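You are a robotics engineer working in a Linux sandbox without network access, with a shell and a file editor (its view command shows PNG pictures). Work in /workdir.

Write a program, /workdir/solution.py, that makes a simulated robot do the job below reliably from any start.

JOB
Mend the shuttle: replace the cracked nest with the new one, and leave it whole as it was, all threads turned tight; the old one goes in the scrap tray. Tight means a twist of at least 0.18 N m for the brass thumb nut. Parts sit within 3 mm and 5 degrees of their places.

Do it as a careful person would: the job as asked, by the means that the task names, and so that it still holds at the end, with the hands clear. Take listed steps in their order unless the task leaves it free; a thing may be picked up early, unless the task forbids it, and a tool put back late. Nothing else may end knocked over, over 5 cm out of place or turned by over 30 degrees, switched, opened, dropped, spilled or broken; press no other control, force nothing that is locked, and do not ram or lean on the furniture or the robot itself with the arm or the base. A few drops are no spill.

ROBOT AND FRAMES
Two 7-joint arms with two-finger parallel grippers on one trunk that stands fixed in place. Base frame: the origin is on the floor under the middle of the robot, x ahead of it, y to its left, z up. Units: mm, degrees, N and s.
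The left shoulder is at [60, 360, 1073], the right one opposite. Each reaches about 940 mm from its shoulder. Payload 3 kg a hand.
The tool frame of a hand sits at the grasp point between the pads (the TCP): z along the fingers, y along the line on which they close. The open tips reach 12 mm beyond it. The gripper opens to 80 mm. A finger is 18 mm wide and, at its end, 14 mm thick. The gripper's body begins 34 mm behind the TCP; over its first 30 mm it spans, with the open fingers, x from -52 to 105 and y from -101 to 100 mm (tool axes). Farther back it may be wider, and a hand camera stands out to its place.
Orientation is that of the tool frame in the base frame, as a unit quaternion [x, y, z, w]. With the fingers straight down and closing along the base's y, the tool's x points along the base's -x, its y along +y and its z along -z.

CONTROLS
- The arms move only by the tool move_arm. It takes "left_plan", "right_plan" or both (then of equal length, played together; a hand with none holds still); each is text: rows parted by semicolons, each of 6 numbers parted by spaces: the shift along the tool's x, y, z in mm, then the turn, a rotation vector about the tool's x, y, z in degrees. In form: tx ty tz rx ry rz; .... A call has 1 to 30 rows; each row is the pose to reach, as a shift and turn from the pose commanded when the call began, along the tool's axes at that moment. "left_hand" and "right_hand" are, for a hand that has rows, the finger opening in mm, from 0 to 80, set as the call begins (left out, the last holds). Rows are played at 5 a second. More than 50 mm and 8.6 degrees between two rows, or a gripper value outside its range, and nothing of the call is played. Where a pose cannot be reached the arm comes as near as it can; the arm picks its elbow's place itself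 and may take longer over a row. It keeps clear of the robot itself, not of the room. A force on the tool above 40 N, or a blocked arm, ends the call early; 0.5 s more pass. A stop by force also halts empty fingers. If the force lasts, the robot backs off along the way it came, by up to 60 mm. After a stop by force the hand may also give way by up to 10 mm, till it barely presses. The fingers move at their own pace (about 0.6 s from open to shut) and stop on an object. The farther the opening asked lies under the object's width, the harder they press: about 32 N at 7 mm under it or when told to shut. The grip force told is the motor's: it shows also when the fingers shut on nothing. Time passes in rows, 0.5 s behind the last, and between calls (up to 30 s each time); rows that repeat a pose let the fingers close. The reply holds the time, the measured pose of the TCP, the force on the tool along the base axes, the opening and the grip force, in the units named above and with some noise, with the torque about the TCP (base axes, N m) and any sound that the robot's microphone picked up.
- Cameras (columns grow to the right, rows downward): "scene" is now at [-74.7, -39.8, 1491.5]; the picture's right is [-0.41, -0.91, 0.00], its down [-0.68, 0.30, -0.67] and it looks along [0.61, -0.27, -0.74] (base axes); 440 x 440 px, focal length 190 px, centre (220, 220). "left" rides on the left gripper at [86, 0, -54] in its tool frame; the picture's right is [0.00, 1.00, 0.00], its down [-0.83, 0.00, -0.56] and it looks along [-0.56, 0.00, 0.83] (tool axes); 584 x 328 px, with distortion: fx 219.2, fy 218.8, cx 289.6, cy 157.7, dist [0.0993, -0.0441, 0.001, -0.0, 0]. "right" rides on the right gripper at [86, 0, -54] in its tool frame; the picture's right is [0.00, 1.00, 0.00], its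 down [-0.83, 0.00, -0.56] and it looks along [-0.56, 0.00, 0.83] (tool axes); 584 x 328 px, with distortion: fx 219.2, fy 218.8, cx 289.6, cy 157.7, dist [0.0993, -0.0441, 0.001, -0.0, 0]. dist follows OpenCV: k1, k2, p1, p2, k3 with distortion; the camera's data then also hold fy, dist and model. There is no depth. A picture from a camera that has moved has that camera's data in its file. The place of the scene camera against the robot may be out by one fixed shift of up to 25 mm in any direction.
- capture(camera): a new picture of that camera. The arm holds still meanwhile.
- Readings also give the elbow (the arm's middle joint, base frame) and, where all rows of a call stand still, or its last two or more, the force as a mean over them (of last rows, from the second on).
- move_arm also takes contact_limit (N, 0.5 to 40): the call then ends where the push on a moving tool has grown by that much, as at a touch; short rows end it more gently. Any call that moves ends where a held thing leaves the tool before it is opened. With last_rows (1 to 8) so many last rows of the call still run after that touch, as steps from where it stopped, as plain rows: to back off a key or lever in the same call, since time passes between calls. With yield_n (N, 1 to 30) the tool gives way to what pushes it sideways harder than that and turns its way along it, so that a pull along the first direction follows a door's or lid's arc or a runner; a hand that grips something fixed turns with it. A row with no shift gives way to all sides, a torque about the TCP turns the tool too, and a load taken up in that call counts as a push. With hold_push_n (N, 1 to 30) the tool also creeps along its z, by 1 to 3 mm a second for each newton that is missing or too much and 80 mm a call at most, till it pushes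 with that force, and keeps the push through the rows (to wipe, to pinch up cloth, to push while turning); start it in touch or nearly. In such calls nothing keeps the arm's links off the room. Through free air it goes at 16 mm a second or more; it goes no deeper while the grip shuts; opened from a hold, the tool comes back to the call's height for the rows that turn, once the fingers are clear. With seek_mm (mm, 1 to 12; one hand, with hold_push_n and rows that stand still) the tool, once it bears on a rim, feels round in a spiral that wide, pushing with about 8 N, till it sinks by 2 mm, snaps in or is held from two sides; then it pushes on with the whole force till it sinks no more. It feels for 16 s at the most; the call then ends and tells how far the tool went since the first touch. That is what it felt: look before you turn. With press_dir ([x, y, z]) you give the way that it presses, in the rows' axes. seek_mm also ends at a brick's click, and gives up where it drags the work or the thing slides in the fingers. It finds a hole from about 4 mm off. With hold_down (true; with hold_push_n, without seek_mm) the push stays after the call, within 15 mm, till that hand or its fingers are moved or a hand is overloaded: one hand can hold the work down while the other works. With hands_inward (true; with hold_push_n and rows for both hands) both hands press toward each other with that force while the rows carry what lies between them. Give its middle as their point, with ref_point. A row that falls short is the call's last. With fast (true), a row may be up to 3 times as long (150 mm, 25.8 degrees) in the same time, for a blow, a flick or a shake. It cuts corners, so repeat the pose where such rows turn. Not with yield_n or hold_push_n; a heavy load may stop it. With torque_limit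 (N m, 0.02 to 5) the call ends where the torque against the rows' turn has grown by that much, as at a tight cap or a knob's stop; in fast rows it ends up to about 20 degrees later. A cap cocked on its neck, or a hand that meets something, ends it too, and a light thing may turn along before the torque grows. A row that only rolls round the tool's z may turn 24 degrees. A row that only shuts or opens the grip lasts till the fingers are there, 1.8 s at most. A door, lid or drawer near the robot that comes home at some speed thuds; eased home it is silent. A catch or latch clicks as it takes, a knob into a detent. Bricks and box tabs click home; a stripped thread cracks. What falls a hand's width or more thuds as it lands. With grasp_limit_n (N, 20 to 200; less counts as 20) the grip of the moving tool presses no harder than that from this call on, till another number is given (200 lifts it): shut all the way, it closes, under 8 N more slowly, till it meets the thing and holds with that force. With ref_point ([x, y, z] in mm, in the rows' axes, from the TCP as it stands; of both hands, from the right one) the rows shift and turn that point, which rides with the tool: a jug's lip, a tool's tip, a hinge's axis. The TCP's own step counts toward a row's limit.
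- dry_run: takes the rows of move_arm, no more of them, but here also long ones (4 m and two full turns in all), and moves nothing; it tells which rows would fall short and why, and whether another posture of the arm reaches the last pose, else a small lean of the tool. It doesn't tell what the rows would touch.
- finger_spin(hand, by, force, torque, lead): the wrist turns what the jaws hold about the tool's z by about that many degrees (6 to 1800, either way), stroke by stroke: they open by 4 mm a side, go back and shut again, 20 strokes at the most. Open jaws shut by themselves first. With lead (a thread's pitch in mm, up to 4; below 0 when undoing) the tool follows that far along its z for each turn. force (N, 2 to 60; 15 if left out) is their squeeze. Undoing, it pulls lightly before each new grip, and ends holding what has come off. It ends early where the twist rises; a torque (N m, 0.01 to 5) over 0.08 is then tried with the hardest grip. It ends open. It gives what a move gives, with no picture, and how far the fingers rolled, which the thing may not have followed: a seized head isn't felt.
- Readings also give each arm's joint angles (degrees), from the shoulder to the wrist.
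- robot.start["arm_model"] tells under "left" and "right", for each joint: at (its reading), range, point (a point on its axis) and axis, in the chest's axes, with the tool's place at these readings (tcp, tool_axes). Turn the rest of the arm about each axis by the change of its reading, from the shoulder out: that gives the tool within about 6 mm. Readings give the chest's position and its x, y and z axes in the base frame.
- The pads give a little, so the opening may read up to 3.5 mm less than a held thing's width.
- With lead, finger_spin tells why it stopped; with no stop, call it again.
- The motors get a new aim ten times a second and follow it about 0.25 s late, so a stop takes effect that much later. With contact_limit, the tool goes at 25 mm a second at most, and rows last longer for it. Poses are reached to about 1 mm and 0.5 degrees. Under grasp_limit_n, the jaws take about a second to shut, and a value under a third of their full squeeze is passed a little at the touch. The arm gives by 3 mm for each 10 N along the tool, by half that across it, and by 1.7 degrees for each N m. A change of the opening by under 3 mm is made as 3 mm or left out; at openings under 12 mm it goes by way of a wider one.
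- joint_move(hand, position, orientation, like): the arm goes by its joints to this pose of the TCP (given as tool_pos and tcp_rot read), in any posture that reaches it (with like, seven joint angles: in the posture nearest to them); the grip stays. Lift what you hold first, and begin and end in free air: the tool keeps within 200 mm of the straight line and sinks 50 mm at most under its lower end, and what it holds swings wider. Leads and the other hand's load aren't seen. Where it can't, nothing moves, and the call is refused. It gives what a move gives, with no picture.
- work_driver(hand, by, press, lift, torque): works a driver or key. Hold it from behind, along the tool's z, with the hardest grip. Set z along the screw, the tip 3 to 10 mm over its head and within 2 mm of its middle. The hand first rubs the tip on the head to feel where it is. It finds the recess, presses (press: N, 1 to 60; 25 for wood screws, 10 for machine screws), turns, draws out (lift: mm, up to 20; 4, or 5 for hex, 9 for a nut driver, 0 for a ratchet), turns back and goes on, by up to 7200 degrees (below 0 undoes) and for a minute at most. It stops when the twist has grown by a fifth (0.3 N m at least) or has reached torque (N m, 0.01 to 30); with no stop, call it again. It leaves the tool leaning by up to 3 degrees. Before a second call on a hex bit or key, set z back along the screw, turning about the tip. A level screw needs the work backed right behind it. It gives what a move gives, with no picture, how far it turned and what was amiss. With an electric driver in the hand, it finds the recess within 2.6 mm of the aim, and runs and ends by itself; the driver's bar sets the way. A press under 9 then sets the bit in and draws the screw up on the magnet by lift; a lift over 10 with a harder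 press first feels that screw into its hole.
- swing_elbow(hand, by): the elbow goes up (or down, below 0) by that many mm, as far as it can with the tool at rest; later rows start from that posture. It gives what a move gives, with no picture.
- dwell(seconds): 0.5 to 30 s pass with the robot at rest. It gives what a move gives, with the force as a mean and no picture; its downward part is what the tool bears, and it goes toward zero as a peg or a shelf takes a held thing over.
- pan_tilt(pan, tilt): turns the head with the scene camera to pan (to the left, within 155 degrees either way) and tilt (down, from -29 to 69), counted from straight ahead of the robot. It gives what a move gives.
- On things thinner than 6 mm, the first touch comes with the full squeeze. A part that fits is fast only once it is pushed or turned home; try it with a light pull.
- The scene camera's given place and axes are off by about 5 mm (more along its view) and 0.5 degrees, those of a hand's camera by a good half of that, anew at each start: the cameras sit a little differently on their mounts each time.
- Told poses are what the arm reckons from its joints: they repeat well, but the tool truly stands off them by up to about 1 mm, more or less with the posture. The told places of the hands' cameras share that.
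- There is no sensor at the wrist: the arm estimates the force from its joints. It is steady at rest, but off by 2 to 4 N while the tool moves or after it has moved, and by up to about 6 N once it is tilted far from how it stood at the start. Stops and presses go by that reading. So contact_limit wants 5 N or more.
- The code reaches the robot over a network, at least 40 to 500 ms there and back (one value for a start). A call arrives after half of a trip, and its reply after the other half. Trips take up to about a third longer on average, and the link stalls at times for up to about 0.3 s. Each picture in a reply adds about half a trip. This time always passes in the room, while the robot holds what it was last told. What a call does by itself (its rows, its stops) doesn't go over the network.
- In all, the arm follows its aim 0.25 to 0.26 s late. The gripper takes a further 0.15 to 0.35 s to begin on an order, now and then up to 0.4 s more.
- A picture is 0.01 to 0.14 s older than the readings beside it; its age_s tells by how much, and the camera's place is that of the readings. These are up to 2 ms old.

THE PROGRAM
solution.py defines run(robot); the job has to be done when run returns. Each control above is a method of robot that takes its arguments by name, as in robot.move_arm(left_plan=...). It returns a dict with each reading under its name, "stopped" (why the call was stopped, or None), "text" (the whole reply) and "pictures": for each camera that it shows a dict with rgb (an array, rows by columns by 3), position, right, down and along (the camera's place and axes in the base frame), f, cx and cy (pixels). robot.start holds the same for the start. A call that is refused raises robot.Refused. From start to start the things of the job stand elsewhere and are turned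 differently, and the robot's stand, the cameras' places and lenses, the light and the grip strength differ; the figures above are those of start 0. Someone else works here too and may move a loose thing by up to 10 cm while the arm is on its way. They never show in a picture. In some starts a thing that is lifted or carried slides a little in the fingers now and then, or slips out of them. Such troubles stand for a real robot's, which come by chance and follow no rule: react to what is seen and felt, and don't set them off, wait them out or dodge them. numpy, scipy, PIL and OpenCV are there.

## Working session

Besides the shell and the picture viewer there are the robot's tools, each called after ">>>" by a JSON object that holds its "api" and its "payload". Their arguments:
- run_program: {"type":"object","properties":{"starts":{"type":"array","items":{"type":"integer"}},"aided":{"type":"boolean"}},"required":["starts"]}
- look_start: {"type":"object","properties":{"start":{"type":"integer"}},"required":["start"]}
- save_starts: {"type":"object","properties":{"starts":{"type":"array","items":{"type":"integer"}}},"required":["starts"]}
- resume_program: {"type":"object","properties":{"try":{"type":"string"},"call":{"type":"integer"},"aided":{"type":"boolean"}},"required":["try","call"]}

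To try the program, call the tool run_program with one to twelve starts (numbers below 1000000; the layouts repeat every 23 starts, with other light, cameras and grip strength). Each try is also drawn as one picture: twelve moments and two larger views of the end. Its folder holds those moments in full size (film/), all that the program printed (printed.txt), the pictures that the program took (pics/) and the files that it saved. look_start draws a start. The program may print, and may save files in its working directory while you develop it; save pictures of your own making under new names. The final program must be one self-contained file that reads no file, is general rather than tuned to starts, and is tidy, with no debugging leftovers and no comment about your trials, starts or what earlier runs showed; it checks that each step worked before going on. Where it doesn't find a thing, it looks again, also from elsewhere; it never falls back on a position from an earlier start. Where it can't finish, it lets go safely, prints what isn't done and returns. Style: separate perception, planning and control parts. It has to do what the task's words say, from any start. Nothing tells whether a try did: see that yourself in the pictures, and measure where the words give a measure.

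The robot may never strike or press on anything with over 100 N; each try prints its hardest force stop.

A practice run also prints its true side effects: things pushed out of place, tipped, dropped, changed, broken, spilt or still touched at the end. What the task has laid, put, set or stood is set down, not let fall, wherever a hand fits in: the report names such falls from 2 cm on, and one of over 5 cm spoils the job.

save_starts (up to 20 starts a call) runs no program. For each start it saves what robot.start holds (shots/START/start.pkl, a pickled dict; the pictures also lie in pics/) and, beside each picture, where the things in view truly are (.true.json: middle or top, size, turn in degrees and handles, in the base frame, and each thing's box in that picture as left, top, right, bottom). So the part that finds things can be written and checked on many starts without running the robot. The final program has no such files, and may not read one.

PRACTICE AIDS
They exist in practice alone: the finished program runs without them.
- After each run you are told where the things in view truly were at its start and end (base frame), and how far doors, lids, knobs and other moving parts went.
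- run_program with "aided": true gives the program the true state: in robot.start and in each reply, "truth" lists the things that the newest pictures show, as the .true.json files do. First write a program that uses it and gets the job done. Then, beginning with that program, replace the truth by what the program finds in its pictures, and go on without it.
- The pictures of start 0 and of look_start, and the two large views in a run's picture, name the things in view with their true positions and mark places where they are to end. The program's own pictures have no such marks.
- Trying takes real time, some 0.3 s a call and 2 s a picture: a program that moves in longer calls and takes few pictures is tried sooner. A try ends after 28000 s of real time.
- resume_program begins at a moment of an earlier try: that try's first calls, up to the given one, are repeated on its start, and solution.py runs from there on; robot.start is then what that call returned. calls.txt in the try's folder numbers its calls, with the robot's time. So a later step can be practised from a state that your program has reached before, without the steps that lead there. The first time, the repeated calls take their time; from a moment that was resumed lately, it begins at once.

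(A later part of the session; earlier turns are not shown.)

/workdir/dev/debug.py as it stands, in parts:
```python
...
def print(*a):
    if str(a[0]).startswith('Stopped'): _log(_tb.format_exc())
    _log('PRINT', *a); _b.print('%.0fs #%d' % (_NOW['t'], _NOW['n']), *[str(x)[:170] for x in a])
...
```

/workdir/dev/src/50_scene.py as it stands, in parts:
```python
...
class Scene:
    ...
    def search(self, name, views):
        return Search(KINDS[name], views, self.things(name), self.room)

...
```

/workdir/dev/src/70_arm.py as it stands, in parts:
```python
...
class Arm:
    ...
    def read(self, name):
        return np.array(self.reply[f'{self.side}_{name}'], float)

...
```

```bash
cd /workdir; cat dev/src/20_shapes.py | head -75; cat dev/lg.sh; ls dev; ls runs | sed 's/_start.*//' | sort | uniq -c | tr '\n' ' '
```

```text
# =============================================================================
# What is known beforehand: the shapes of the hand and of the parts
# =============================================================================

# The hand, in the tool's frame. A finger's own y starts at its pad.
CAMERA_SEAT = shift(86.4, 0, -54.2) @ turn('y', -34.2) @ turn('z', 90)
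FINGER = Shape([Solid.box((-9, 9), (-1, 14), (-6, 12)),
                Solid([(x, y, z) for x in (-10, 10) for y, z in ((6, -6), (15, -6), (14, -24), (25, -24))]),
                Solid.box((-11, 11), (8, 26), (-36, -22))])
FINGER_MARKS = Shape([Solid.box((-1, 1), (15, 17), (-36, -34))],
                     [[(8.9, 1.5, 9.5), (8.9, 12.5, 9.5)], [(8.9, 9.3, -5), (8.9, 9.3, 9)],
                      [(8.9, 14.2, -5), (8.9, 14.2, 9)], [(7.5, 7.9, -5.9), (-7.5, 7.9, -5.9)],
                      [(-8.9, 1, -5.3), (-8.9, 6.5, -5.3)]], spacing=1.6)
PALM = Shape([Solid([(side * x, y, z) for side in (-1, 1) for y in (-101, 101)
                     for x, z in ((19, -34), (27, -55), (32, -125))]),
              Solid.box((-53, -25), (-18, 18), (-85, -44)),
              Solid([(x, y, z) for y in (-17, 17)
                     for x, z in ((97, -46), (115, -70), (92, -87), (30, -97), (74, -60))]),
              Solid.drum(47, (-290, -105)),
              Solid.drum(24, (-160, -110), -50, -50)])
OPEN = 80.0

# Colours as ranges of hue and a least strength, with the blue mat as the reference.
MAT_CHROMA = np.array([-0.48, -0.30])
HUES = {'blue': (190, 235, 0.27), 'green': (130, 185, 0.22), 'olive': (80, 130, 0.12),
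        'brass': (62, 115, 0.45), 'orange': (5, 75, 0.25)}
MAT_RIM = 14.0

# The thumb nut, from the middle of its head; the collar is below.
NUT = Shape([Solid.drum(13.5, (-5.6, 5.8)), Solid.drum(9.1, (-11.7, -5))],
            [ring(13.2, 6.1), ring(4.25, 5.7), ring(13.1, -5.7), ring(9.1, -11.7), ring(4.15, -11.7)])
NUT_DROP, NUT_WIDTH = 12.0, 27.0
PITCH, THREAD = 1.25, 6.5    # how far it travels on its stud in one turn, and in all

# The nest, from its middle: two stud holes, and a pocket on top.
STUDS = (-38.0, 38.0)
NEST = Shape([Solid.box((-52, 52), (-20, 20), (-11.8, 11.8))],
             [oblong((-51.7, 51.7), (-19.9, 19.9), z) for z in (-11.8, 11.7)]
             + [[(x, y, -11), (x, y, 11)] for x in (-51.7, 51.7) for y in (-19.9, 19.9)]
             + [oblong((-12.9, 12.9), (-7.9, 7.9), 11.7)]
             + [ring(4.6, z, x, count=10) for x in STUDS for z in (-11.8, 11.7)])
NEST_DROP, NEST_WIDTH = 12.0, 40.0
IN_POCKET = list(itertools.product((-8, 0, 8), (-4, 0, 4), [NEST_DROP]))
ROUND_POCKET = list(itertools.product((-21, -8, 8, 21), (-14, 14), [NEST_DROP]))

# The tray, from the middle of its underside.
TRAY_FLOOR, TRAY_INSIDE = 4.0, np.array([77.0, 52.0])
TRAY = Shape([Solid.box((-75, 75), (-50, 50), (0, TRAY_FLOOR))]
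             + [Solid([(x, side * y, z) for x in (-73, 73) for y, z in ((49, 1), (52, 1), (52, 40), (54.5, 40))])
                for side in (-1, 1)]
             + [Solid([(side * x, y, z) for y in (-48, 48) for x, z in ((74, 1), (77, 1), (77, 40), (79.5, 40))])
                for side in (-1, 1)],
             [[(-68, side * 54.3, 39.6), (68, side * 54.3, 39.6)] for side in (-1, 1)]
             + [[(side * 79.3, -43, 39.6), (side * 79.3, 43, 39.6)] for side in (-1, 1)])

# The shuttle, from the bench under the middle of its nest; x points to its end wall and handle.
PLATE_TOP, STUD_TOP = 12.0, 45.0
SHUTTLE = Shape([Solid.box((-79, 100), (-51, 51), (0, PLATE_TOP - 0.2)),
                 Solid.box((100, 105), (-63, 63), (0, 58)),
                 Solid.box((104, 146), (-48, 48), (22, 36))]
                + [Solid.drum(4, (PLATE_TOP - 1, STUD_TOP), x) for x in STUDS],
                [[(100, 51.3, 12), (-79.3, 51.3, 12), (-79.3, -51.3, 12), (100, -51.3, 12)],
                 [(100, -62.9, 58), (100, 62.9, 58)]]
                + [ring(4.6, 13.6, x, y, 10) for x in (-68, 84) for y in (-40, 40)])
NEST_SEAT = shift(z=PLATE_TOP + NEST_DROP)
NUT_SEATS = [shift(x, 0, PLATE_TOP + 2 * NEST_DROP + NUT_DROP) for x in STUDS]

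FLOORS = np.array([0, TRAY_FLOOR, PLATE_TOP, 2 * NEST_DROP, PLATE_TOP + 2 * NEST_DROP, STUD_TOP])


class Kind:
    """A kind of loose part: its shape and colour, the ways it can lie on a level top, and the yaws to try."""

#!/bin/bash
# usage: lg.sh run from to [width]
awk -v a=$2 -v b=$3 '{n=substr($2,2)+0} n>=a && n<=b' /workdir/runs/$1/log.txt | sed -E 's/ +/ /g; s/j3,4 \[[^]]*\] ey [-0-9.]+//; s/\([0-9.]+s\)//; s/stopped in row ([0-9]+) \(right hand\):/STOP r\1/; s/; the commanded.*//; s/ERR tray \[[^]]*\]//; s/move_ plan=/m/' | cut -c1-${4:-190}
build.py
cam.py
debug.py
ds.py
ed.py
ex
exp_torque.py
inject.py
inject2.py
inject3.py
kin.py
lg.sh
lib0.py
load.py
mont.py
ov.py
resume.py
shot.py
slides.py
src
      1 002       1 003       1 004       1 005       1 006       1 007       1 008       1 009       1 010       1 011       1 012       1 013       2 014      10 015       1 016       1 017       1 018       1 019       1 020       4 021       6 022       6 023       1 024       8 025       8 026       8 027       8 028       6 029       6 030       6 031      12 032       3 033       1 034      12 035      12 036      12 047      12 048       6 049      12 050      12 051      12 052       4 053      12 054 
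```

```bash
cd /workdir; cat dev/build.py; cat dev/src/50_scene.py; grep -l "nut slipped" runs/*/printed.txt | wc -l;  grep -c "nut slipped" runs/*/printed.txt | grep -v ':0' | sed 's/runs.//; s/.printed.txt//' | tr '\n' ' '
```

```text
import glob,sys
src=''.join(open(f).read() for f in sorted(glob.glob('/workdir/dev/src/*.py')))
extra=''.join('\n\n'+open('/workdir/dev/'+n+'.py').read() for n in sys.argv[1:])
open('/workdir/solution.py','w').write(src+extra)
print(len(src.splitlines()),'lines',sys.argv[1:])


# =============================================================================
# Perception: keeping track of the parts
# =============================================================================

class Parts(dict):
    """The parts whose places are known, by name."""

    def __missing__(self, name):
        raise Trouble(f'the {name} is not where it was')


class Scene:
    """Where the shuttle and the parts are, kept up to date from the pictures."""

    def __init__(self):
        self.camera = Camera()
        self.shuttle = self.room = None
        self.parts = Parts()
        self.missing = {}               # the other parts, each with the place at which to begin looking
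        self.mounted = set()            # the parts that sit on the studs
        self.held = self.hold = None    # the part in the hand, and its pose in the tool's frame

    def things(self, *without):
        return [self.shuttle] + [thing for name, thing in self.parts.items() if name not in without]

    def seat(self, name):
        return self.shuttle.pose @ SEATS[name]

    def search(self, name, views):
        return Search(KINDS[name], views, self.things(name), self.room)

    def set_up(self, views, shuttle):
        """Make a first map from some views and the shuttle's rough pose."""
        pose, _ = fit_shuttle_and_camera(views, shuttle, AS_FOUND.values(), self.camera)
        self.shuttle = Thing(SHUTTLE, pose)
        self.parts = Parts({name: thing.moved(pose) for name, thing in AS_FOUND.items()})
        self.mounted = set(self.parts)
        self.missing = {name: self.shuttle.at for name in KINDS if name not in self.parts}
        self.map_room(views)
        for view in views:
            self.follow_loose(view)

    def map_room(self, views):
        self.room = Room(views, self.things(), self.shuttle.at)

    def observe(self, view):
        """Take in a new picture."""
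        if self.held:
            thing, grade = self.search(self.held, [view]).in_hand(view.tool @ self.hold)
            if grade > LIKELY:
                self.hold = inverse(view.tool) @ thing.pose
            view.cover.append(Thing(thing.shape, view.tool @ self.hold))
        self.follow_shuttle(view)
        self.follow_loose(view)

    def follow_shuttle(self, view):
        """From close by, fit the shuttle anew; this also takes out the arm's own error there."""
        if apart(view.tool, self.shuttle.pose) > 60 or distance(view.tool, self.shuttle.pose) > 140:
            return
        back = inverse(self.shuttle.pose)
        pose, share = fit_shuttle([view], self.shuttle.pose, [self.parts[name].moved(back) for name in self.mounted],
                                  [thing for name, thing in self.parts.items() if name not in self.mounted])
        if share > POSSIBLE:
            self.shuttle = Thing(SHUTTLE, pose)
            self.parts.update({name: self.parts[name].moved(pose @ back) for name in self.mounted})

    def follow_loose(self, view):
        """Check each loose part where it is thought to be, and look for the missing ones."""
        for name in KINDS:
            if name in self.mounted or name == self.held:
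                continue
            search, known = self.search(name, [view]), self.parts.get(name)
            in_sight = search.visible(known, view)[1] if known else 0.0
            if known and (in_sight < 0.35 or distance(known.pose, view.eye()) > 450):
                continue
            telling = known and (in_sight > 0.6 or name == 'tray') and apart(known.pose, view.eye()) < 200
            sighting = search.refine(known.pose) if known else best_of([])
            if sighting.grade < SURE:
                other = search.anywhere()
                overturned = known and other.grade > sighting.grade + 0.1 and apart(other.thing.pose, known.pose) < 20
                if other.grade >= SURE and (overturned or tilt_of(other.thing.pose) < 5):
                    sighting = other
            if sighting.grade > LIKELY:
                self.found(name, sighting.thing)
            elif telling and sighting.grade < POSSIBLE:
                self.lose(name, known.at)

    def gauge(self, name, view):
        """How far a mounted part is above its seat; None if the view does not show it on the studs."""
        search, seat = self.search(name, [view]), self.seat(name)
        thing, grade = best_of(search.settle(above(seat, z), np.eye(6)[:3], [0.3, 0.3, 3]) for z in (0, 3, 6))
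        if grade < POSSIBLE:
            return None
        height = thing.at[2] - seat[2, 3]
        self.parts[name] = Thing(thing.shape, above(seat, height if height > 1.5 else 0))
        return height

    def screw(self, name, degrees):
        """A nut on its stud was turned clockwise; gives the height at which that leaves it."""
        seat = self.seat(name)
        height = np.clip(self.parts[name].at[2] - seat[2, 3] - PITCH * degrees / 360, 0, THREAD + 1)
        self.parts[name] = Thing(NUT, above(seat, height))
        return self.parts[name].at[2]

    def identify(self, name, views, place):
        """Find out from views of several sides how a part lies near a place; False if it is not there."""
        search = self.search(name, views)
        lying = search.anywhere(near=place)
        if lying.grade < SURE:
            leaning = search.anywhere(free=True, near=place)
            if name in NUTS and POSSIBLE < leaning.grade < SURE:
                leaning = search.any_way_round(leaning.thing)
            lying = leaning if leaning.grade > lying.grade + 0.03 else lying
        if lying.grade > LIKELY:
            self.found(name, lying.thing)
        return lying.grade > LIKELY

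    def found(self, name, thing):
        self.parts[name] = thing
        self.missing.pop(name, None)

    def lose(self, name, place):
        self.parts.pop(name, None)
        self.mounted.discard(name)
        self.missing[name] = np.r_[place[:2], self.room.bench]
        if name == self.held:
            self.held = None

    def take(self, name, hold):
        del self.parts[name]
        self.mounted.discard(name)
        self.held, self.hold = name, hold

    def put(self, pose, mounted=False):
        """The held part is let go at this pose."""
        name, self.held = self.held, None
        self.parts[name] = Thing(KINDS[name].shape, pose).settled()
        if mounted:
            self.mounted.add(name)

    def in_tray(self, name):
        if name not in self.parts or 'tray' not in self.parts:
            return False
        part = self.parts[name].moved(inverse(self.parts['tray'].pose))
        corners = carry(part.pose, part.shape.corners)
        return bool((np.abs(corners[:, :2]) < TRAY_INSIDE + 4).all()) and part.highest() < TRAY_FLOOR + NEST_WIDTH + 3

    def in_the_way(self, nut):
        """Whether a loose nut lies on something else or close to a nest."""
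        part = self.parts[nut]
        nests = [thing for thing in self.parts.values() if thing.shape is NEST]
        return part.lowest() > self.room.bench + 3 or any(nest.gap(part.at) < 30 for nest in nests)
82
021_start9:2 022_start4:1 023_start4:2 023_start7:1 025_start7:1 026_start25:2 026_start32:2 027_start23:1 028_start1:2 028_start12:2 028_start15:2 028_start17:2 028_start23:3 028_start3:1 028_start4:2 028_start9:1 029_start0:1 029_start10:3 029_start13:1 029_start7:3 032_start100:1 032_start103:2 032_start109:2 035_start121:1 036_start125:2 036_start126:2 036_start127:1 036_start128:2 036_start129:4 036_start131:2 036_start133:2 036_start134:1 036_start139:1 036_start142:3 036_start153:2 036_start155:2 047_start1047:2 047_start1161:1 047_start1166:2 048_start139:1 048_start162:1 048_start167:1 048_start169:2 048_start171:1 048_start173:1 048_start175:2 048_start177:1 048_start179:2 048_start180:6 049_start131:1 049_start139:2 049_start171:1 049_start177:2 049_start180:1 050_start131:1 050_start184:2 050_start185:2 050_start186:2 050_start187:2 050_start188:1 050_start189:2 050_start190:2 050_start191:1 050_start192:1 050_start193:2 051_start203:1 051_start208:1 051_start21:1 051_start210:2 052_start213:1 052_start217:2 052_start218:1 053_start171:1 053_start185:1 053_start219:1 053_start242:2 054_start304:1 054_start306:2 054_start307:1 054_start308:1 054_start309:2 054_start311:1 
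```

```bash
cd /workdir; cat dev/debug.py | head -90; cat dev/inject.py; grep -n -i -B3 -A6 "left the tool" runs/036_start129/log.txt | cut -c1-260 | head -50
```

```text
# ---------------------------------------------------------------- practice logging (not part of the final program)
import pickle as _pickle, time as _time, traceback as _tb, builtins as _b
_LOG, _SHOTS, _NOW = [], [], {'t': 0.0, 'n': 0, 'truth': None}
np.set_printoptions(precision=1, suppress=True, linewidth=250)
def _log(*a): _LOG.append('%6.1f #%d ' % (_NOW['t'], _NOW['n']) + ' '.join(map(str, a)))
def print(*a):
    if str(a[0]).startswith('Stopped'): _log(_tb.format_exc())
    _log('PRINT', *a); _b.print('%.0fs #%d' % (_NOW['t'], _NOW['n']), *[str(x)[:170] for x in a])
def _p(pose): return '%s %s' % (pose[:3, 3], tool_angles(pose))
def _t(pose): return '%s h%.1f t%.1f' % (pose[:3, 3], heading(pose[:, 0]), tilt_of(pose))
class _Robot:
    def __init__(s, r): s._r, s.start, s.Refused = r, r.start, r.Refused
    def __getattr__(s, name):
        def call(**kw):
            try: rep = getattr(s._r, name)(**kw)
            except s.Refused as e:
                _log('REFUSED', name, e); raise
            _NOW['n'] += 1; _NOW['t'] = rep.get('time', _NOW['t'])
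            if rep.get('truth'): _NOW['truth'] = rep['truth']
            if name != 'capture':
                k = {a: (b.count(';') + 1 if a.endswith('plan') else b) for a, b in kw.items() if a not in ('position', 'orientation', 'like', 'hand')}
                skip = ('left_', 'right_', 'chest', 'head pan', 'time', 'right joints', 'left joints')
                extra = ' | '.join(l for l in rep['text'].split('\n') if not l.startswith(skip))
                P = frame(rep['right_tool_pos'], Rotation.from_quat(rep['right_tcp_rot']).as_matrix().T)
                _log('  ', name[:5], ' '.join('%s=%s' % (a.replace('right_', ''), round(b, 2)) for a, b in k.items()), '->', _p(P), 'w', rep['right_width'], 'g', rep['right_grasp_force'],
                     'F', rep['right_contact_force'], 'Tz', rep['right_torque'][2], 'j3,4', rep['right_joint angles'][2:4], 'ey', rep['right_elbow'][1], extra[:160])
            return rep
        return call
def _wrap(cls, name, show=None, before=False):
    f = getattr(cls, name)
    def g(self, *a, **k):
        if before: _log(name.upper(), *[x for x in a if isinstance(x, (str, int, float))])
        t0 = _time.process_time(); r = f(self, *a, **k)
        if show: _log('   .', name, show(self, r, *a), '(%.1fs)' % (_time.process_time() - t0))
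        return r
    g.__name__ = name
    setattr(cls, name, g)
def _sight(self, r, *a): return '%s %.2f %s' % (self.kind.colour, r.grade, r.thing and _t(r.thing.pose))
for _n in ('survey', 'hunt', 'examine', 'pick_up', 'push_free', 'set_down', 'set_aside', 'lay_down', 'back_off'): _wrap(Worker, _n, before=True)
for _n in ('unscrew', 'park', 'start_thread', 'tighten', 'nip_up', 'scrap', 'fit', 'inspect', 'withdraw', 'seek'): _wrap(Mending, _n, before=True)
_wrap(Worker, 'touch_down', lambda s, r, *a: '%.1f' % r)
_wrap(Scene, 'gauge', lambda s, r, *a: '%s %s' % (a[0], r if r is None else round(r, 1)))
_wrap(Scene, 'identify', lambda s, r, *a: '%s %s' % (a[0], r and _t(s.parts[a[0]].pose)))
_wrap(Planner, 'grasp', lambda s, r, *a: r and '%s %s off %s op %d' % (a[0], _p(r.tool), r.hold[:3, 3], r.opening))
_wrap(Search, 'anywhere', _sight)
_wrap(Search, 'in_hand', lambda s, r, *a: '%.2f %s axis %s' % (r.grade, (inverse(s.views[-1].tool) @ r.thing.pose)[:3, 3], (inverse(s.views[-1].tool) @ r.thing.pose)[:3, 2] * 57.3))
_GR = []
_refine, _anywhere = Search.refine, Search.anywhere
def _refine2(self, pose, free=False):
    r = _refine(self, pose, free)
    if not getattr(self, 'inner', False): _GR.append('%s %.2f' % (self.kind.colour, r.grade))
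    return r
def _anywhere2(self, *a, **k):
    self.inner = True
    try: return _anywhere(self, *a, **k)
    finally: self.inner = False
Search.refine, Search.anywhere = _refine2, _anywhere2
_fit_shuttle = fit_shuttle
def fit_shuttle(views, pose, *a, **k):
    r = _fit_shuttle(views, pose, *a, **k)
    if len(views) == 1: _GR.append('shuttle %.2f %s' % (r[1], _t(r[0])))
    return r
def _snap(s, view):
    _SHOTS.append(dict(n=_NOW['n'], tool=view.tool, opening=view.opening, error=s.camera.error, cast=s.camera.cast, shuttle=s.shuttle.pose,
                       parts={n: t.pose for n, t in s.parts.items()}, mounted=set(s.mounted), held=s.held, hold=s.hold, missing=dict(s.missing)))
    out = ', '.join(_GR); _GR.clear()
    if _NOW['truth']:
        names = {'tray': 'scrap tray', 'old nest': 'cracked nest', 'new nest': 'new nest'}
        est = {n: t.pose for n, t in s.parts.items()}
        if s.held: est[s.held] = view.tool @ s.hold
        for n, pose in est.items():
            c = carry(pose, [0, 0, 20 if n == 'tray' else -3 if n in NUTS else 0])
            tr = [np.array(t['centre']) for t in _NOW['truth'] if t['name'] == names.get(n, 'brass thumb nut') and 'centre' in t]
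            if tr:
                e = min((c - t for t in tr), key=np.linalg.norm)
                if np.abs(e).max() > 1.3 and (n not in NUTS or len(tr) == 2 or np.abs(e).max() < 30): out += ' ERR %s %s' % (n, e)
    return out
_wrap(Scene, 'observe', lambda s, r, view: _snap(s, view))
_wrap(Scene, 'set_up', lambda s, r, views, _: _snap(s, views[-1]) + ' ' + _t(s.shuttle.pose) + ' ' + str({n: _t(t.pose) for n, t in s.parts.items()}))
_init = Mending.__init__
def _init2(self, robot): _init(self, robot); _NOW['job'] = self
Mending.__init__ = _init2
_run = run
def run(robot):
    try: _run(_Robot(robot))
    except Exception:
        _b.print(_tb.format_exc()); _log(_tb.format_exc())
    finally:
        open('log.txt', 'w').write('\n'.join(_LOG) + '\n')
        room = _NOW['job'].scene.room
# ---------------------------------------------------------------- practice only: let go of parts in mid-carry
_WANT = {'old nest': 1, 'new nest': 1, 'first nut': 1, 'second nut': 1}
_RNG = {}
_move = Worker.move
def _move2(self, poses, opening=None, **limits):
    name = self.scene.held
    if 'r' not in _RNG: _RNG['r'] = np.random.default_rng(int(self.arm.robot.start['pictures']['scene']['rgb'].sum()) % 100003 if 'pictures' in self.arm.robot.start else 0)
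    rng = _RNG['r']
    if name and _WANT.get(name) and not limits and len(poses) >= 5 and distance(poses[0], poses[-1]) > 70 and (name not in NUTS or rng.random() < 0.6):
        _WANT[name] -= 1
        k = int(rng.integers(1, len(poses) - 1))
        _move(self, poses[:k], opening)
        _log('INJECT', name, k, len(poses), self.arm.pose[:3, 3])
        self.arm.play(poses[k:k + 1] * 2, self.arm.width + 25)
        self.arm.play([above(self.arm.aim, 25)])
        self.arm.set_fingers(0); self.arm.set_fingers(0)
        self.checked('the held thing left the tool')
    return _move(self, poses, opening, **limits)
Worker.move = _move2
109- 199.7 #100    . observe shuttle 0.81 [ 769.9 -244.   720.6] h90.1 t0.0, orange 0.99, green 0.95 ERR second nut [ 2.4 -3.6  7. ] (0.7s)
110- 199.7 #100 SET_ASIDE
111- 199.7 #100 SET_DOWN
112: 201.3 #101    move_ plan=2 -> [ 770.3 -206.3  800.3] [120.    0.2  -0.3] w 0.0 g 27.7 F [-1.7, -0.2, -0.2] Tz 0.03 j3,4 [16.7, 79.7] ey -339.0 stopped in row 1 (right hand): the held thing left the tool; the commanded pose is now the measured one
113- 201.3 #101 PRINT Trouble: the second nut slipped out of the fingers
114- 201.3 #101 BACK_OFF
115- 202.6 #102    move_ plan=1 hand=12.0 -> [ 770.1 -206.5  800. ] [120.    0.1  -0.4] w 12.0 g 0.1 F [-0.9, 0.0, -0.9] Tz 0.19 j3,4 [16.7, 79.7] ey -339.0 
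116- 203.4 #103    move_ plan=1 contact_limit=15 -> [ 770.3 -206.4  801.2] [120.    0.1  -0.4] w 12.0 g 0.2 F [-1.2, 0.6, -0.7] Tz 0.06 j3,4 [16.8, 79.8] ey -339.1 
117- 203.4 #103 HUNT second nut
118- 204.2 #104    move_ plan=1 -> [ 770.2 -206.6  805. ] [120.    0.1  -0.4] w 12.0 g 0.0 F [-0.2, -0.1, -1.4] Tz -0.12 j3,4 [16.9, 79.9] ey -338.8 
--
277- 378.6 #190    move_ plan=2 contact_limit=8 -> [ 649.8 -237.   741.5] [ 76.7 -30.    0.1] w 57.0 g 0.1 F [-1.5, 0.9, -1.0] Tz 0.12 j3,4 [19.5, 114.6] ey -378.1 
278- 378.6 #191    . observe green 0.90 ERR tray [3.  5.3 1. ] ERR first nut [-0.8  1.4  0.7] ERR second nut [0.4 3.1 0.7] (0.1s)
279- 381.2 #192    move_ plan=2 hand=0.0 -> [ 649.8 -237.2  741.6] [ 76.7 -29.9   0.1] w 39.8 g 34.7 F [-0.8, 1.1, -1.1] Tz 0.1 j3,4 [19.4, 114.6] ey -378.1 
280: 382.7 #193    move_ plan=2 contact_limit=15 -> [ 649.6 -237.1  767.2] [ 76.7 -29.9   0.1] w 29.8 g 0.0 F [-1.6, 0.1, -1.5] Tz -0.09 j3,4 [19.2, 116.5] ey -375.8 stopped in row 1 (right hand): the held thing left the tool; the commanded pose is now the mea
281- 382.7 #193 PRINT Trouble: the new nest slipped out of the fingers
282- 382.7 #193 BACK_OFF
283- 384.7 #194    move_ plan=1 contact_limit=15 -> [ 649.5 -237.4  801. ] [ 76.7 -29.9   0.1] w 0.0 g 27.8 F [0.0, 0.1, -1.5] Tz -0.02 j3,4 [18.7, 118.5] ey -372.9 
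284- 384.7 #194 HUNT new nest
285- 386.0 #195    move_ plan=1 hand=12.0 -> [ 649.5 -237.3  801. ] [ 76.7 -29.9   0.1] w 12.0 g 0.0 F [0.0, 0.2, -1.4] Tz -0.03 j3,4 [18.7, 118.5] ey -372.9 
286- 386.8 #196    move_ plan=1 -> [ 649.6 -237.4  808.1] [ 76.7 -29.9   0.1] w 12.0 g 0.0 F [-1.0, -0.4, -1.9] Tz 0.02 j3,4 [18.6, 118.8] ey -371.9 
--
380- 509.4 #247    . anywhere olive 0.00 None (0.2s)
381- 509.4 #247    . observe orange 1.00, olive 0.39, brass 0.92, brass 0.97 ERR tray [3.6 5.8 1. ] (0.9s)
382- 511.6 #248    move_ plan=1 -> [ 639.9 -239.4  796.6] [ 0.3 -0.  -0. ] w 39.8 g 34.6 F [-0.6, 0.7, -2.0] Tz -0.02 j3,4 [-6.3, 117.1] ey -292.9 
383: 514.6 #249    move_ plan=20 -> [ 639.8 -238.6  796.3] [89.   0.5  0. ] w 0.0 g 25.3 F [-1.5, -0.4, -1.0] Tz 0.06 j3,4 [10.8, 116.8] ey -342.1 stopped in row 12 (right hand): the held thing left the tool; the commanded pose is now the measured one
384- 514.6 #249 PRINT Trouble: the new nest slipped out of the fingers
385- 514.6 #249 BACK_OFF
386- 515.8 #250    move_ plan=1 hand=12.0 -> [ 639.9 -238.8  796.3] [89.   0.5  0. ] w 12.0 g 0.0 F [-1.0, -0.1, -1.0] Tz -0.02 j3,4 [10.8, 116.8] ey -342.1 
387- 516.6 #251    move_ plan=1 contact_limit=15 -> [ 639.8 -238.7  801. ] [89.   0.5  0. ] w 12.0 g 0.0 F [0.4, 0.3, -0.7] Tz 0.21 j3,4 [11.0, 117.0] ey -342.0 
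388- 516.6 #251 HUNT new nest
389- 517.5 #252    move_ plan=1 -> [ 639.5 -239.   804.9] [89.   0.5  0. ] w 12.0 g 0.1 F [-0.9, 0.9, -0.5] Tz 0.03 j3,4 [11.1, 117.1] ey -342.1 
--
556- 722.4 #348    . observe brass 0.84 ERR tray [0.8 4.9 1. ] ERR second nut [-1.9  7.2  0.7] ERR new nest [0.4 1.6 0.5] ERR first nut [ 0.7 -0.5  1.4] (0.5s)
557- 722.4 #348 SET_ASIDE
558- 722.4 #348 SET_DOWN
559: 726.3 #349    move_ plan=13 -> [ 766.2 -383.1  786.7] [ -0.2 -17.2  -0. ] w 0.0 g 25.1 F [-0.6, -0.6, -0.3] Tz -0.02 j3,4 [-25.4, 98.3] ey -278.0 stopped in row 13 (right hand): the held thing left the tool; the commanded pose is now the measured one
560- 726.3 #349 PRINT Trouble: the first nut slipped out of the fingers
561- 726.3 #349 BACK_OFF
562- 727.3 #350    move_ plan=1 hand=12.0 -> [ 766.2 -383.2  786.6] [  0.  -17.2  -0. ] w 12.0 g 0.0 F [-0.5, 0.3, -0.4] Tz 0.12 j3,4 [-25.4, 98.3] ey -277.9 
563- 728.5 #351    move_ plan=1 contact_limit=15 -> [ 766.5 -383.3  801.1] [  0.  -17.2  -0. ] w 12.0 g 0.1 F [-0.2, 0.7, -1.1] Tz -0.12 j3,4 [-26.4, 99.1] ey -277.9 
564- 728.5 #351 HUNT first nut
565- 729.3 #352    move_ plan=1 -> [ 766.4 -383.1  806.9] [  0.  -17.2  -0. ] w 12.0 g 0.0 F [-0.5, 0.4, -0.5] Tz -0.02 j3,4 [-26.8, 99.5] ey -277.8 
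```

```bash
cd /workdir; cat > dev/nutfalls.py <<'E'
import glob,re,numpy as np
num=r'(-?\d+\.?\d*)'
vec=r'\[\s*'+num+r'\s+'+num+r'\s+'+num+r'\s*\]'
rows=[]
for f in sorted(glob.glob('/workdir/runs/*/log.txt')):
    L=open(f).read().split('\n')
    sh=None
    for l in L:
        m=re.search(r'shuttle [\d.]+ '+vec,l)
        if m: sh=np.array(m.groups(),float); break
    if sh is None: continue
    for i,l in enumerate(L):
        m=re.search(r'Trouble: the (\w+ nut) slipped',l)
        if not m: continue
        name=m.group(1)
        inj=[x for x in L[max(0,i-8):i] if 'INJECT' in x]
        src=inj[-1] if inj else L[i-1]
        p=re.search(vec,src if inj else src.split('->')[-1])
        if not p: continue
        p=np.array(p.groups(),float)
        end=None
        for x in L[i+1:]:
            q=re.search(r'\. grasp '+name+' '+vec,x)
            if q: end=np.array(q.groups(),float); break
            if 'PUSH_FREE '+name in x: end='push'; break
            if name+' cannot be found' in x: end='lost'; break
        tilt=None
        if isinstance(end,np.ndarray):
            rows.append((f.split('/')[-2],'inj' if inj else 'nat',(p-sh).round(),(end-sh).round(),round(np.linalg.norm((end-p)[:2]))))
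        else: rows.append((f.split('/')[-2],'inj' if inj else 'nat',(p-sh).round(),end,999))
for r in sorted(rows,key=lambda r:(r[1],r[2][0])): print(*r)
E
python dev/nutfalls.py
```

```text
048_start177 inj [-139.    7.   67.] [-143.  -17.   15.] 25
028_start3 inj [-131.   97.   75.] [-90. 107.  17.] 43
049_start177 inj [-121.  -67.   72.] [-113.  -32.   17.] 36
050_start185 inj [-116.   58.   70.] [-96.  52.  15.] 21
048_start139 inj [-112.   57.   66.] push 999
036_start129 inj [-99. 122.  78.] [-118.  141.   15.] 27
048_start179 inj [-99. 109.  88.] [-86.  82.  18.] 29
028_start23 inj [-98. -99.  69.] [-72. -88.  15.] 28
036_start125 inj [-95. -31.  65.] [-116.  -30.   15.] 21
050_start188 inj [-95.  55.  68.] [-116.   60.   15.] 22
028_start15 inj [-94.  41.  68.] [-138.   84.   18.] 62
050_start186 inj [-94.  -1.  69.] [-82.  -5.  15.] 13
050_start192 inj [-94. -16.  70.] [-72. -23.  15.] 23
048_start175 inj [-82. 109.  90.] [-104.  126.   15.] 28
036_start133 inj [-81.  41.  70.] lost 999
053_start242 inj [-81.  40.  70.] [-110.   38.   17.] 28
036_start153 inj [-79.  -1.  70.] [-72.   3.  15.] 9
028_start17 inj [-77. -32.  67.] [-97. -27.  15.] 21
036_start142 inj [-77. -33.  68.] [-75. -39.  15.] 7
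028_start1 inj [-76. -31.  67.] [-100.  -30.   15.] 25
028_start12 inj [-76. -33.  68.] [-99. -31.  15.] 23
028_start9 inj [-76. -33.  67.] [-92. -41.  20.] 18
048_start162 inj [-76. -32.  68.] [-127.   21.   18.] 74
048_start179 inj [-76. -20.  68.] [-142.   53.   15.] 99
050_start191 inj [-76.  40.  69.] [-98.  40.  15.] 22
053_start171 inj [-76.  50.  70.] [-120.   75.   18.] 50
036_start128 inj [-72. -11.  69.] [-71.   1.  26.] 12
028_start23 inj [-66.  76.  69.] [-68.  36.  17.] 40
028_start15 inj [-57. -34.  70.] [-86. -25.  18.] 31
036_start126 inj [-57. -34.  71.] [-153.    3.   15.] 103
036_start133 inj [-57. -24.  70.] [-78. -19.  15.] 21
036_start155 inj [-57. -35.  70.] [-127.  -32.   18.] 70
048_start180 inj [-57.  56.  72.] [-125.   53.   17.] 68
049_start139 inj [-57. -34.  70.] [-123.  -34.   18.] 67
050_start184 inj [-57. -25.  70.] [-79. -21.  15.] 22
050_start187 inj [-57.  63.  76.] [-181.  150.   17.] 151
050_start189 inj [-57. -34.  70.] [-116.  -56.   18.] 63
036_start125 inj [-56.  47.  72.] push 999
050_start184 inj [-56.  39.  71.] [-74.  40.  16.] 18
050_start193 inj [-56. -33.  70.] lost 999
050_start193 inj [-53.  48.  88.] lost 999
028_start17 inj [-50.  47.  69.] [-33.  44.  30.] 17
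050_start185 inj [-50. -67.  68.] [  44. -134.   18.] 116
050_start189 inj [-44.  33.  72.] [-50.  31.  29.] 7
028_start1 inj [-38.  40.  73.] push 999
036_start155 inj [-38.  44.  73.] [-46.  46.  28.] 8
050_start190 inj [-38.  39.  73.] [-103.   41.   17.] 66
053_start242 inj [-38. -35.  72.] [-106.  -33.   17.] 67
036_start139 inj [-37.  45.  73.] None 999
049_start171 inj [-37.  45.  73.] [-102.   49.   18.] 65
049_start139 inj [-32.  38.  69.] [-86.  38.  15.] 54
050_start186 inj [-25.  54.  69.] [-11.  45.  51.] 16
053_start219 inj [-20. -37.  75.] [-40. -36.  27.] 21
036_start131 inj [-19. -40.  73.] [-39. -43.  27.] 20
036_start131 inj [-19.  38.  70.] [-99.  36.  15.] 79
048_start171 inj [-19. -36.  74.] [-35. -36.  29.] 16
049_start131 inj [-19.  38.  75.] None 999
049_start177 inj [-19.  39.  75.] [-44.  39.  34.] 26
050_start131 inj [-19.  39.  76.] [-38.  41.  30.] 19
028_start12 inj [-18.  38.  75.] [-41.  41.  27.] 23
048_start173 inj [-18.  42.  75.] lost 999
036_start126 inj [-16.  39.  70.] [ 6. 38. 51.] 22
036_start128 inj [-16.  40.  70.] [ 6. 38. 51.] 22
053_start185 inj [-16.  42.  69.] [ 6. 38. 51.] 23
048_start180 inj [  -9. -149.   70.] [ -19. -115.   17.] 35
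036_start134 inj [  -5. -116.   67.] [ -26. -101.   17.] 27
049_start180 inj [  -5. -136.   66.] [ -51. -140.   17.] 46
050_start190 inj [  -5. -136.   65.] [ -37. -122.   17.] 35
036_start129 inj [ -3. -98.  70.] [ -2. -97.  18.] 1
048_start167 inj [ -3. -97.  68.] None 999
048_start175 inj [ -1. -58.  74.] [   0. -121.   18.] 63
050_start187 inj [ -1. -57.  74.] [-91. -81.  27.] 93
036_start142 inj [ 0. 39. 86.] [ 6. 38. 51.] 6
048_start169 inj [  1. -43.  87.] [  6. -38.  51.] 8
029_start0 nat [-148.  -30.   62.] None 999
032_start103 nat [-145.  -57.   47.] [-139.  -57.   17.] 6
032_start100 nat [-133.   80.   70.] [-100.   71.   18.] 35
022_start4 nat [-132.   42.   65.] None 999
026_start25 nat [-132.   96.   59.] [-105.   55.   17.] 49
029_start10 nat [-132.   24.   50.] [-132.   22.   15.] 1
029_start13 nat [-132.    2.   54.] [-133.    1.   15.] 1
029_start7 nat [-132.   59.   63.] [-135.   59.   15.] 3
036_start153 nat [-132.   61.   58.] [-86.  33.  17.] 54
047_start1166 nat [-129.   59.   64.] [-109.   55.   20.] 20
025_start7 nat [-115.  -30.   69.] [-157.  -41.   17.] 43
029_start10 nat [-114.  -30.   65.] push 999
032_start103 nat [-114.  -30.   64.] [-145.  -57.   17.] 41
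026_start25 nat [-112.    5.   48.] [-112.   13.   15.] 8
036_start127 nat [-112.  -30.   63.] push 999
028_start4 nat [-108. -137.   49.] [-107. -150.   18.] 13
032_start109 nat [-107.  -32.   65.] push 999
026_start32 nat [-102.  -30.   65.] [-43. -34.  37.] 59
047_start1047 nat [-101.  -33.   68.] [-144. -113.   18.] 91
023_start7 nat [-87.  54.  69.] None 999
028_start4 nat [-77. -33.  68.] [-84. -43.  18.] 12
048_start180 nat [-77.  48.  68.] [-87.  51.  15.] 10
036_start142 nat [-68.  30.  71.] [-70.  24.  18.] 6
023_start4 nat [-60. -34.  70.] [-71. -34.  15.] 11
047_start1047 nat [-55. -34.  69.] [-71. -38.  18.] 17
026_start32 nat [-44. -34.  62.] [-45. -34.  37.] 1
048_start169 nat [-43.  34.  72.] lost 999
048_start180 nat [-33. -76.  69.] [ -36. -111.   15.] 35
023_start4 nat [-31. -34.  70.] [-77. -33.  15.] 46
048_start180 nat [  -9. -157.   63.] [ -10. -156.   15.] 1
035_start121 nat [  -6. -138.   69.] [  -5. -137.   15.] 1
047_start1161 nat [-6. 39. 70.] [-46.  42.  27.] 41
048_start180 nat [  -6. -157.   52.] [   8. -152.   19.] 15
029_start7 nat [-5. 39. 77.] [ 6. 38. 51.] 12
036_start129 nat [  -4. -139.   66.] [ -17. -136.   18.] 14
047_start1166 nat [ -1. -38.  69.] [-1.  1. 57.] 39
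021_start9 nat [ 0. 38. 77.] None 999
027_start23 nat [ 0. 39. 77.] [ 6. 38. 52.] 6
028_start23 nat [ 0. 38. 77.] [ 6. 38. 51.] 5
029_start10 nat [-0. 38. 78.] [ 6. 38. 51.] 6
029_start7 nat [  0. -38.  77.] push 999
032_start109 nat [ -0. -37.  69.] [-64. -36.  28.] 63
036_start129 nat [ 0. 38. 80.] [ 6. 38. 51.] 5
```

```bash
cd /workdir; cat > solution.py <<'E'
def run(robot):
    s = robot.start
    print(s.get('time'), s['right_tool_pos'], s['right_width'], s.get('stopped'))
    def nuts(rep):
        return [[round(v) for v in t['centre']] for t in rep.get('truth') or [] if 'nut' in t['name'] and 'centre' in t]
    print(nuts(s))
    for k in range(14):
        rep = robot.capture(camera='right' if k < 8 else 'scene')
        print(rep.get('time'), nuts(rep))
E
```

```text
(no output)
```

>>> {"api": "resume_program", "payload": {"try": "054_start306", "call": 165, "aided": true}}

```text
start 306: the program ran to its end; ended at 358 s after 14 calls; force stops 0; side effects: nest nut on the floor; picture: runs/055_start306/film.png
truly, at the start (base frame, mm): new nest middle [760.0, -374.0, 732.0], turned -178.0 degrees; brass thumb nut middle [770.0, -207.0, 765.0], turned -90.0 degrees; brass thumb nut middle [770.0, -283.0, 765.0], turned -90.0 degrees; cracked nest middle [770.0, -245.0, 744.0], turned -90.0 degrees; scrap tray top [735.0, -14.0, 724.0], turned -103.0 degrees; scrap tray middle [735.0, -14.0, 740.0], turned -103.0 degrees; power lever middle [772.0, 257.0, 811.0], turned to -22.0 degrees (shut -22.0, open 22.0); white plug middle [651.0, 142.0, 726.0], turned -180.0 degrees; white plug middle [605.0, 142.0, 726.0], turned 180.0 degrees; green test lead middle [791.0, 106.0, 722.0]; green plug middle [908.0, 83.0, 726.0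], turned -90.0 degrees; white test lead middle [628.0, 259.0, 722.0]; green plug middle [908.0, 129.0, 726.0], turned -90.0 degrees; leaflet middle [998.0, -167.0, 853.0], turned -91.0 degrees
truly, at the end (base frame, mm): new nest middle [770.0, -245.0, 744.0], turned -90.0 degrees; brass thumb nut middle [638.0, -185.0, 729.0], turned 119.0 degrees; brass thumb nut middle [431.0, -256.0, 14.0], turned 106.0 degrees; cracked nest middle [733.0, -12.0, 736.0], turned 167.0 degrees; scrap tray top [735.0, -14.0, 724.0], turned -103.0 degrees; scrap tray middle [735.0, -14.0, 740.0], turned -103.0 degrees; leaflet middle [998.0, -167.0, 853.0], turned -91.0 degrees; white test lead middle [628.0, 259.0, 722.0]; power lever middle [772.0, 257.0, 811.0], turned to -22.0 degrees (shut -22.0, open 22.0); white plug middle [605.0, 142.0, 726.0], turned 180.0 degrees; green test lead middle [791.0, 106.0, 722.0]; white plug middle [651.0, 142.0, 726.0], turned -180.0 degrees; green plug middle [908.0, 83.0, 726.0], turned -90.0 degrees
truly, parts that move: power lever turns from -22 (shut) to 22 (open) degrees: -22 at the start, -22 to -22 on the way, -22 at the end
349.0 [718.6, -276.2, 789.4] 0.0 stopped in row 9 (right hand): the held thing left the tool; the commanded pose is now the measured one
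[[638, -185, 729], [572, -170, 734]]
None [[638, -185, 729], [520, -97, 668]]
None [[638, -185, 729], [284, -151, 20]]
None [[638, -185, 729], [448, -422, 17]]
None [[638, -185, 729], [490, -471, 14]]
None [[638, -185, 729], [471, -402, 14]]
None [[638, -185, 729], [451, -329, 14]]
None [[638, -185, 729], [440, -287, 14]]
None [[638, -185, 729], [434, -265, 14]]
None [[638, -185, 729], [431, -256, 14]]
None [[638, -185, 729], [431, -256, 14]]
None [[638, -185, 729], [431, -256, 14]]
None [[638, -185, 729], [431, -256, 14]]
None [[638, -185, 729], [431, -256, 14]]
None [[638, -185, 729], [431, -256, 14]]
```

```bash
cd /workdir; cp tmp/final_v2.py solution.py; md5sum solution.py
```

```text
fe2f2ee7f832b80f308cce44b032651c  solution.py
```

```bash
cd /workdir; for r in 036_start133 036_start139 048_start139 048_start167 048_start169 048_start173 049_start131 050_start193 036_start125 036_start127 032_start109 029_start10; do echo "== $r: $(grep -c . runs/$r/printed.txt) lines; $(grep -v '^ ' runs/$r/printed.txt | tail -1 | cut -c1-150)"; grep -E "nut" runs/$r/printed.txt | cut -c1-90 | sed 's/Trouble: //' | head -7 | tr '\n' ';'; echo; done; cat dev/src/45_room.py
```

```text
== 036_start133: 7 lines; 744s #394 Not done: the second nut is not tight on the new nest
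104s #58 the first nut slipped out of the fingers;477s #258 the second nut slipped out of the fingers;605s #323 the second nut cannot be found;741s #393 the second nut cannot be found;744s #394 Not done: the second nut is not tight on the new nest;
== 036_start139: 8 lines; 490s #206 Not done: the new nest is not on the shuttle; the first nut is not tight on the new nest; the second nut is not tight on the new nest
225s #107 the second nut slipped out of the fingers;490s #206 Not done: the new nest is not on the shuttle; the first nut is not tight on the ;
== 048_start139: 6 lines; 1003s #439 The shuttle is mended.
223s #106 the second nut slipped out of the fingers;
== 048_start167: 6 lines; 422s #177 Not done: the new nest is not on the shuttle; the first nut is not tight on the new nest; the second nut is not tight on the new nest
117s #58 the first nut slipped out of the fingers;422s #177 Not done: the new nest is not on the shuttle; the first nut is not tight on the ;
== 048_start169: 17 lines; 1502s #803 Not done: the second nut is not tight on the new nest
196s #100 the second nut slipped out of the fingers;334s #173 the second nut cannot be found;470s #243 the second nut cannot be found;639s #334 the second nut cannot be found;736s #386 the second nut cannot be found;883s #471 the second nut cannot be found;971s #517 the second nut cannot be found;
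== 048_start173: 13 lines; 1467s #547 Not done: the second nut is not tight on the new nest
213s #101 the second nut slipped out of the fingers;460s #186 the second nut cannot be found;722s #275 the second nut cannot be found;830s #324 there seems to be no room to grasp the second nut;913s #342 there seems to be no room to grasp the second nut;1278s #493 there seems to be no room to grasp the second nut;1368s #518 the second nut is not where it was;
== 049_start131: 11 lines; 904s #260 Not done: the new nest is not on the shuttle; the first nut is not tight on the new nest; the second nut is not tight on the new nest
243s #102 the second nut slipped out of the fingers;904s #260 Not done: the new nest is not on the shuttle; the first nut is not tight on the ;
== 050_start193: 13 lines; 1602s #806 Not done: the second nut is not tight on the new nest
428s #220 the first nut slipped out of the fingers;550s #279 the first nut cannot be found;660s #331 the first nut cannot be found;682s #345 the second nut slipped out of the fingers;812s #409 the second nut cannot be found;928s #465 the second nut cannot be found;1090s #549 the second nut cannot be found;
== 036_start125: 5 lines; 692s #332 The shuttle is mended.
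109s #58 the first nut slipped out of the fingers;205s #106 the second nut slipped out of the fingers;
== 036_start127: 12 lines; 1037s #428 Not done: the new nest is not on the shuttle; the first nut is not tight on the new nest; the second nut is not tight on the new nest
136s #79 the first nut slipped out of the fingers;203s #100 the first nut is not where it was;939s #389 there seems to be no room to grasp the first nut;1037s #428 Not done: the new nest is not on the shuttle; the first nut is not tight on the;
== 032_start109: 8 lines; 806s #395 Not done: the first nut is not tight on the new nest
317s #164 the first nut slipped out of the fingers;476s #254 the first nut cannot be taken the right way;540s #292 the first nut slipped out of the fingers;559s #303 there seems to be no room to grasp the first nut;589s #311 there seems to be no room to grasp the first nut;739s #378 there seems to be no room to grasp the first nut;768s #386 there seems to be no room to grasp the first nut;
== 029_start10: 13 lines; 797s #397 The shuttle is mended.
105s #52 the first nut slipped out of the fingers;210s #102 the second nut slipped out of the fingers;forced push first nut;481s #231 there is no room to grasp the first nut;671s #331 the second nut slipped out of the fingers;


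# =============================================================================
# Perception: the free room over the bench
# =============================================================================

def mat_mask(view, things):
    """The large patches of bare mat in a view."""
    mat = view.colours['mat'] & ~view.outline(things + view.cover, 1)
    mat = cv2.morphologyEx(mat.astype(np.uint8), cv2.MORPH_OPEN, np.ones((3, 3), np.uint8))
    _, labels, stats, _ = cv2.connectedComponentsWithStats(mat)
    areas = np.r_[0, stats[1:, cv2.CC_STAT_AREA]]
    return (areas > max(0.03 * areas.max(), 300))[labels]


class Room:
    """A map of what stands on the bench besides the known things.

    Wherever a view shows the mat, nothing is in the way of that ray. What stands
    behind the mat is taken to lean back no less than the instruction card, a wall
    rises at the mat's right edge, and all else that was not seen counts as taken.
    """

    CELL, CARD_SLOPE = 6.0, 2.75

    def __init__(self, views, things, centre):
        self.bench = centre[2]
        self.origin = centre - [330, 480, 0]
        self.grid = self.origin + self.CELL * np.moveaxis(np.indices((115, 160, 56)), 0, -1)
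        self.wall = self._find_wall(views, things, centre)
        heights = self._carve(views, things)
        bare = ndimage.binary_closing(heights == 0, iterations=2)
        self.to_bare = ndimage.distance_transform_edt(~bare, self.CELL)
        self.to_bare[[0, -1], :] = self.to_bare[:, [0, -1]] = np.inf
        self.to_clutter = ndimage.distance_transform_edt(bare & (heights == 0), self.CELL)

        x = self.grid[:, :, 0, 0]
        first, last = np.where(bare, x, np.inf).min(0), np.where(bare, x, -np.inf).max(0)
        heights = np.where(x > last, np.minimum(heights, self.CARD_SLOPE * (x - last)), heights)
        front = np.percentile(first[np.isfinite(first)], 50)
        heights[bare | (x < front + self.CELL) | (self.wall_gap(self.grid[:, :, 0]) < MAT_RIM + 2 * self.CELL)] = 0
        self.heights = heights
        taken = self.grid[..., 2] - self.bench + self.CELL <= heights[..., None]
        self.gaps = (ndimage.distance_transform_edt(~taken, self.CELL) - self.CELL).astype(np.float32)

    def _find_wall(self, views, things, centre):
        """The wall's plane, from the longest edge of the mat's outline that faces right."""
        rim = np.vstack([view.onto_level(np.argwhere(mat_mask(view, things))[:, ::-1], self.bench) for view in views])
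        rim = rim[np.abs(rim - centre).max(1) < 480, :2]
        hull = ConvexHull(rim)
        lengths = np.linalg.norm(np.diff(rim[hull.simplices], axis=1)[:, 0], axis=1)
        edge = hull.equations[np.argmax(lengths * (hull.equations[:, 1] < -0.8))]
        return np.r_[-edge[:2], 0, MAT_RIM - edge[2]]

    def _carve(self, views, things):
        """For each cell, the height from which the views show it to be free."""
        points = self.grid.reshape(-1, 3)
        free, hidden, foreign = np.zeros((3, len(points)), bool)
        for view in views:
            pixels = view.project(points)
            mat = mat_mask(view, things)
            known = view.outline(things, 3) | view.outline(things, 14) & view.colours['blue']
            free |= view.look_up(mat, pixels)
            hidden |= view.look_up(known, pixels)
            foreign |= view.look_up(view.framed & ~mat & ~known & ~view.outline(view.cover, 4), pixels)
        free = (free | hidden & ~foreign).reshape(self.grid.shape[:3])
        return np.where(free.any(2), self.CELL * free.argmax(2), np.inf)

    def _read(self, table, points):
        cells = np.round((points - self.origin)[..., :table.ndim] / self.CELL).astype(int)
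        return table[tuple(np.moveaxis(cells.clip(0, np.array(table.shape) - 1), -1, 0))]

    def wall_gap(self, points):
        return points @ self.wall[:3] + self.wall[3]

    def gap(self, points):
        """Distance of the points from the wall and from what stands on the bench."""
        return np.minimum(self._read(self.gaps, points), self.wall_gap(points))

    def bears(self, thing):
        """Whether a thing is over the mat, unlike a print on the card or the floor beyond the bench."""
        return np.median(self._read(self.to_bare, carry(thing.pose, thing.shape.corners))) < 20

    def bare_radius(self, points):
        """How far the mat is bare round the points, known things aside."""
        return self._read(self.to_clutter, points)
```

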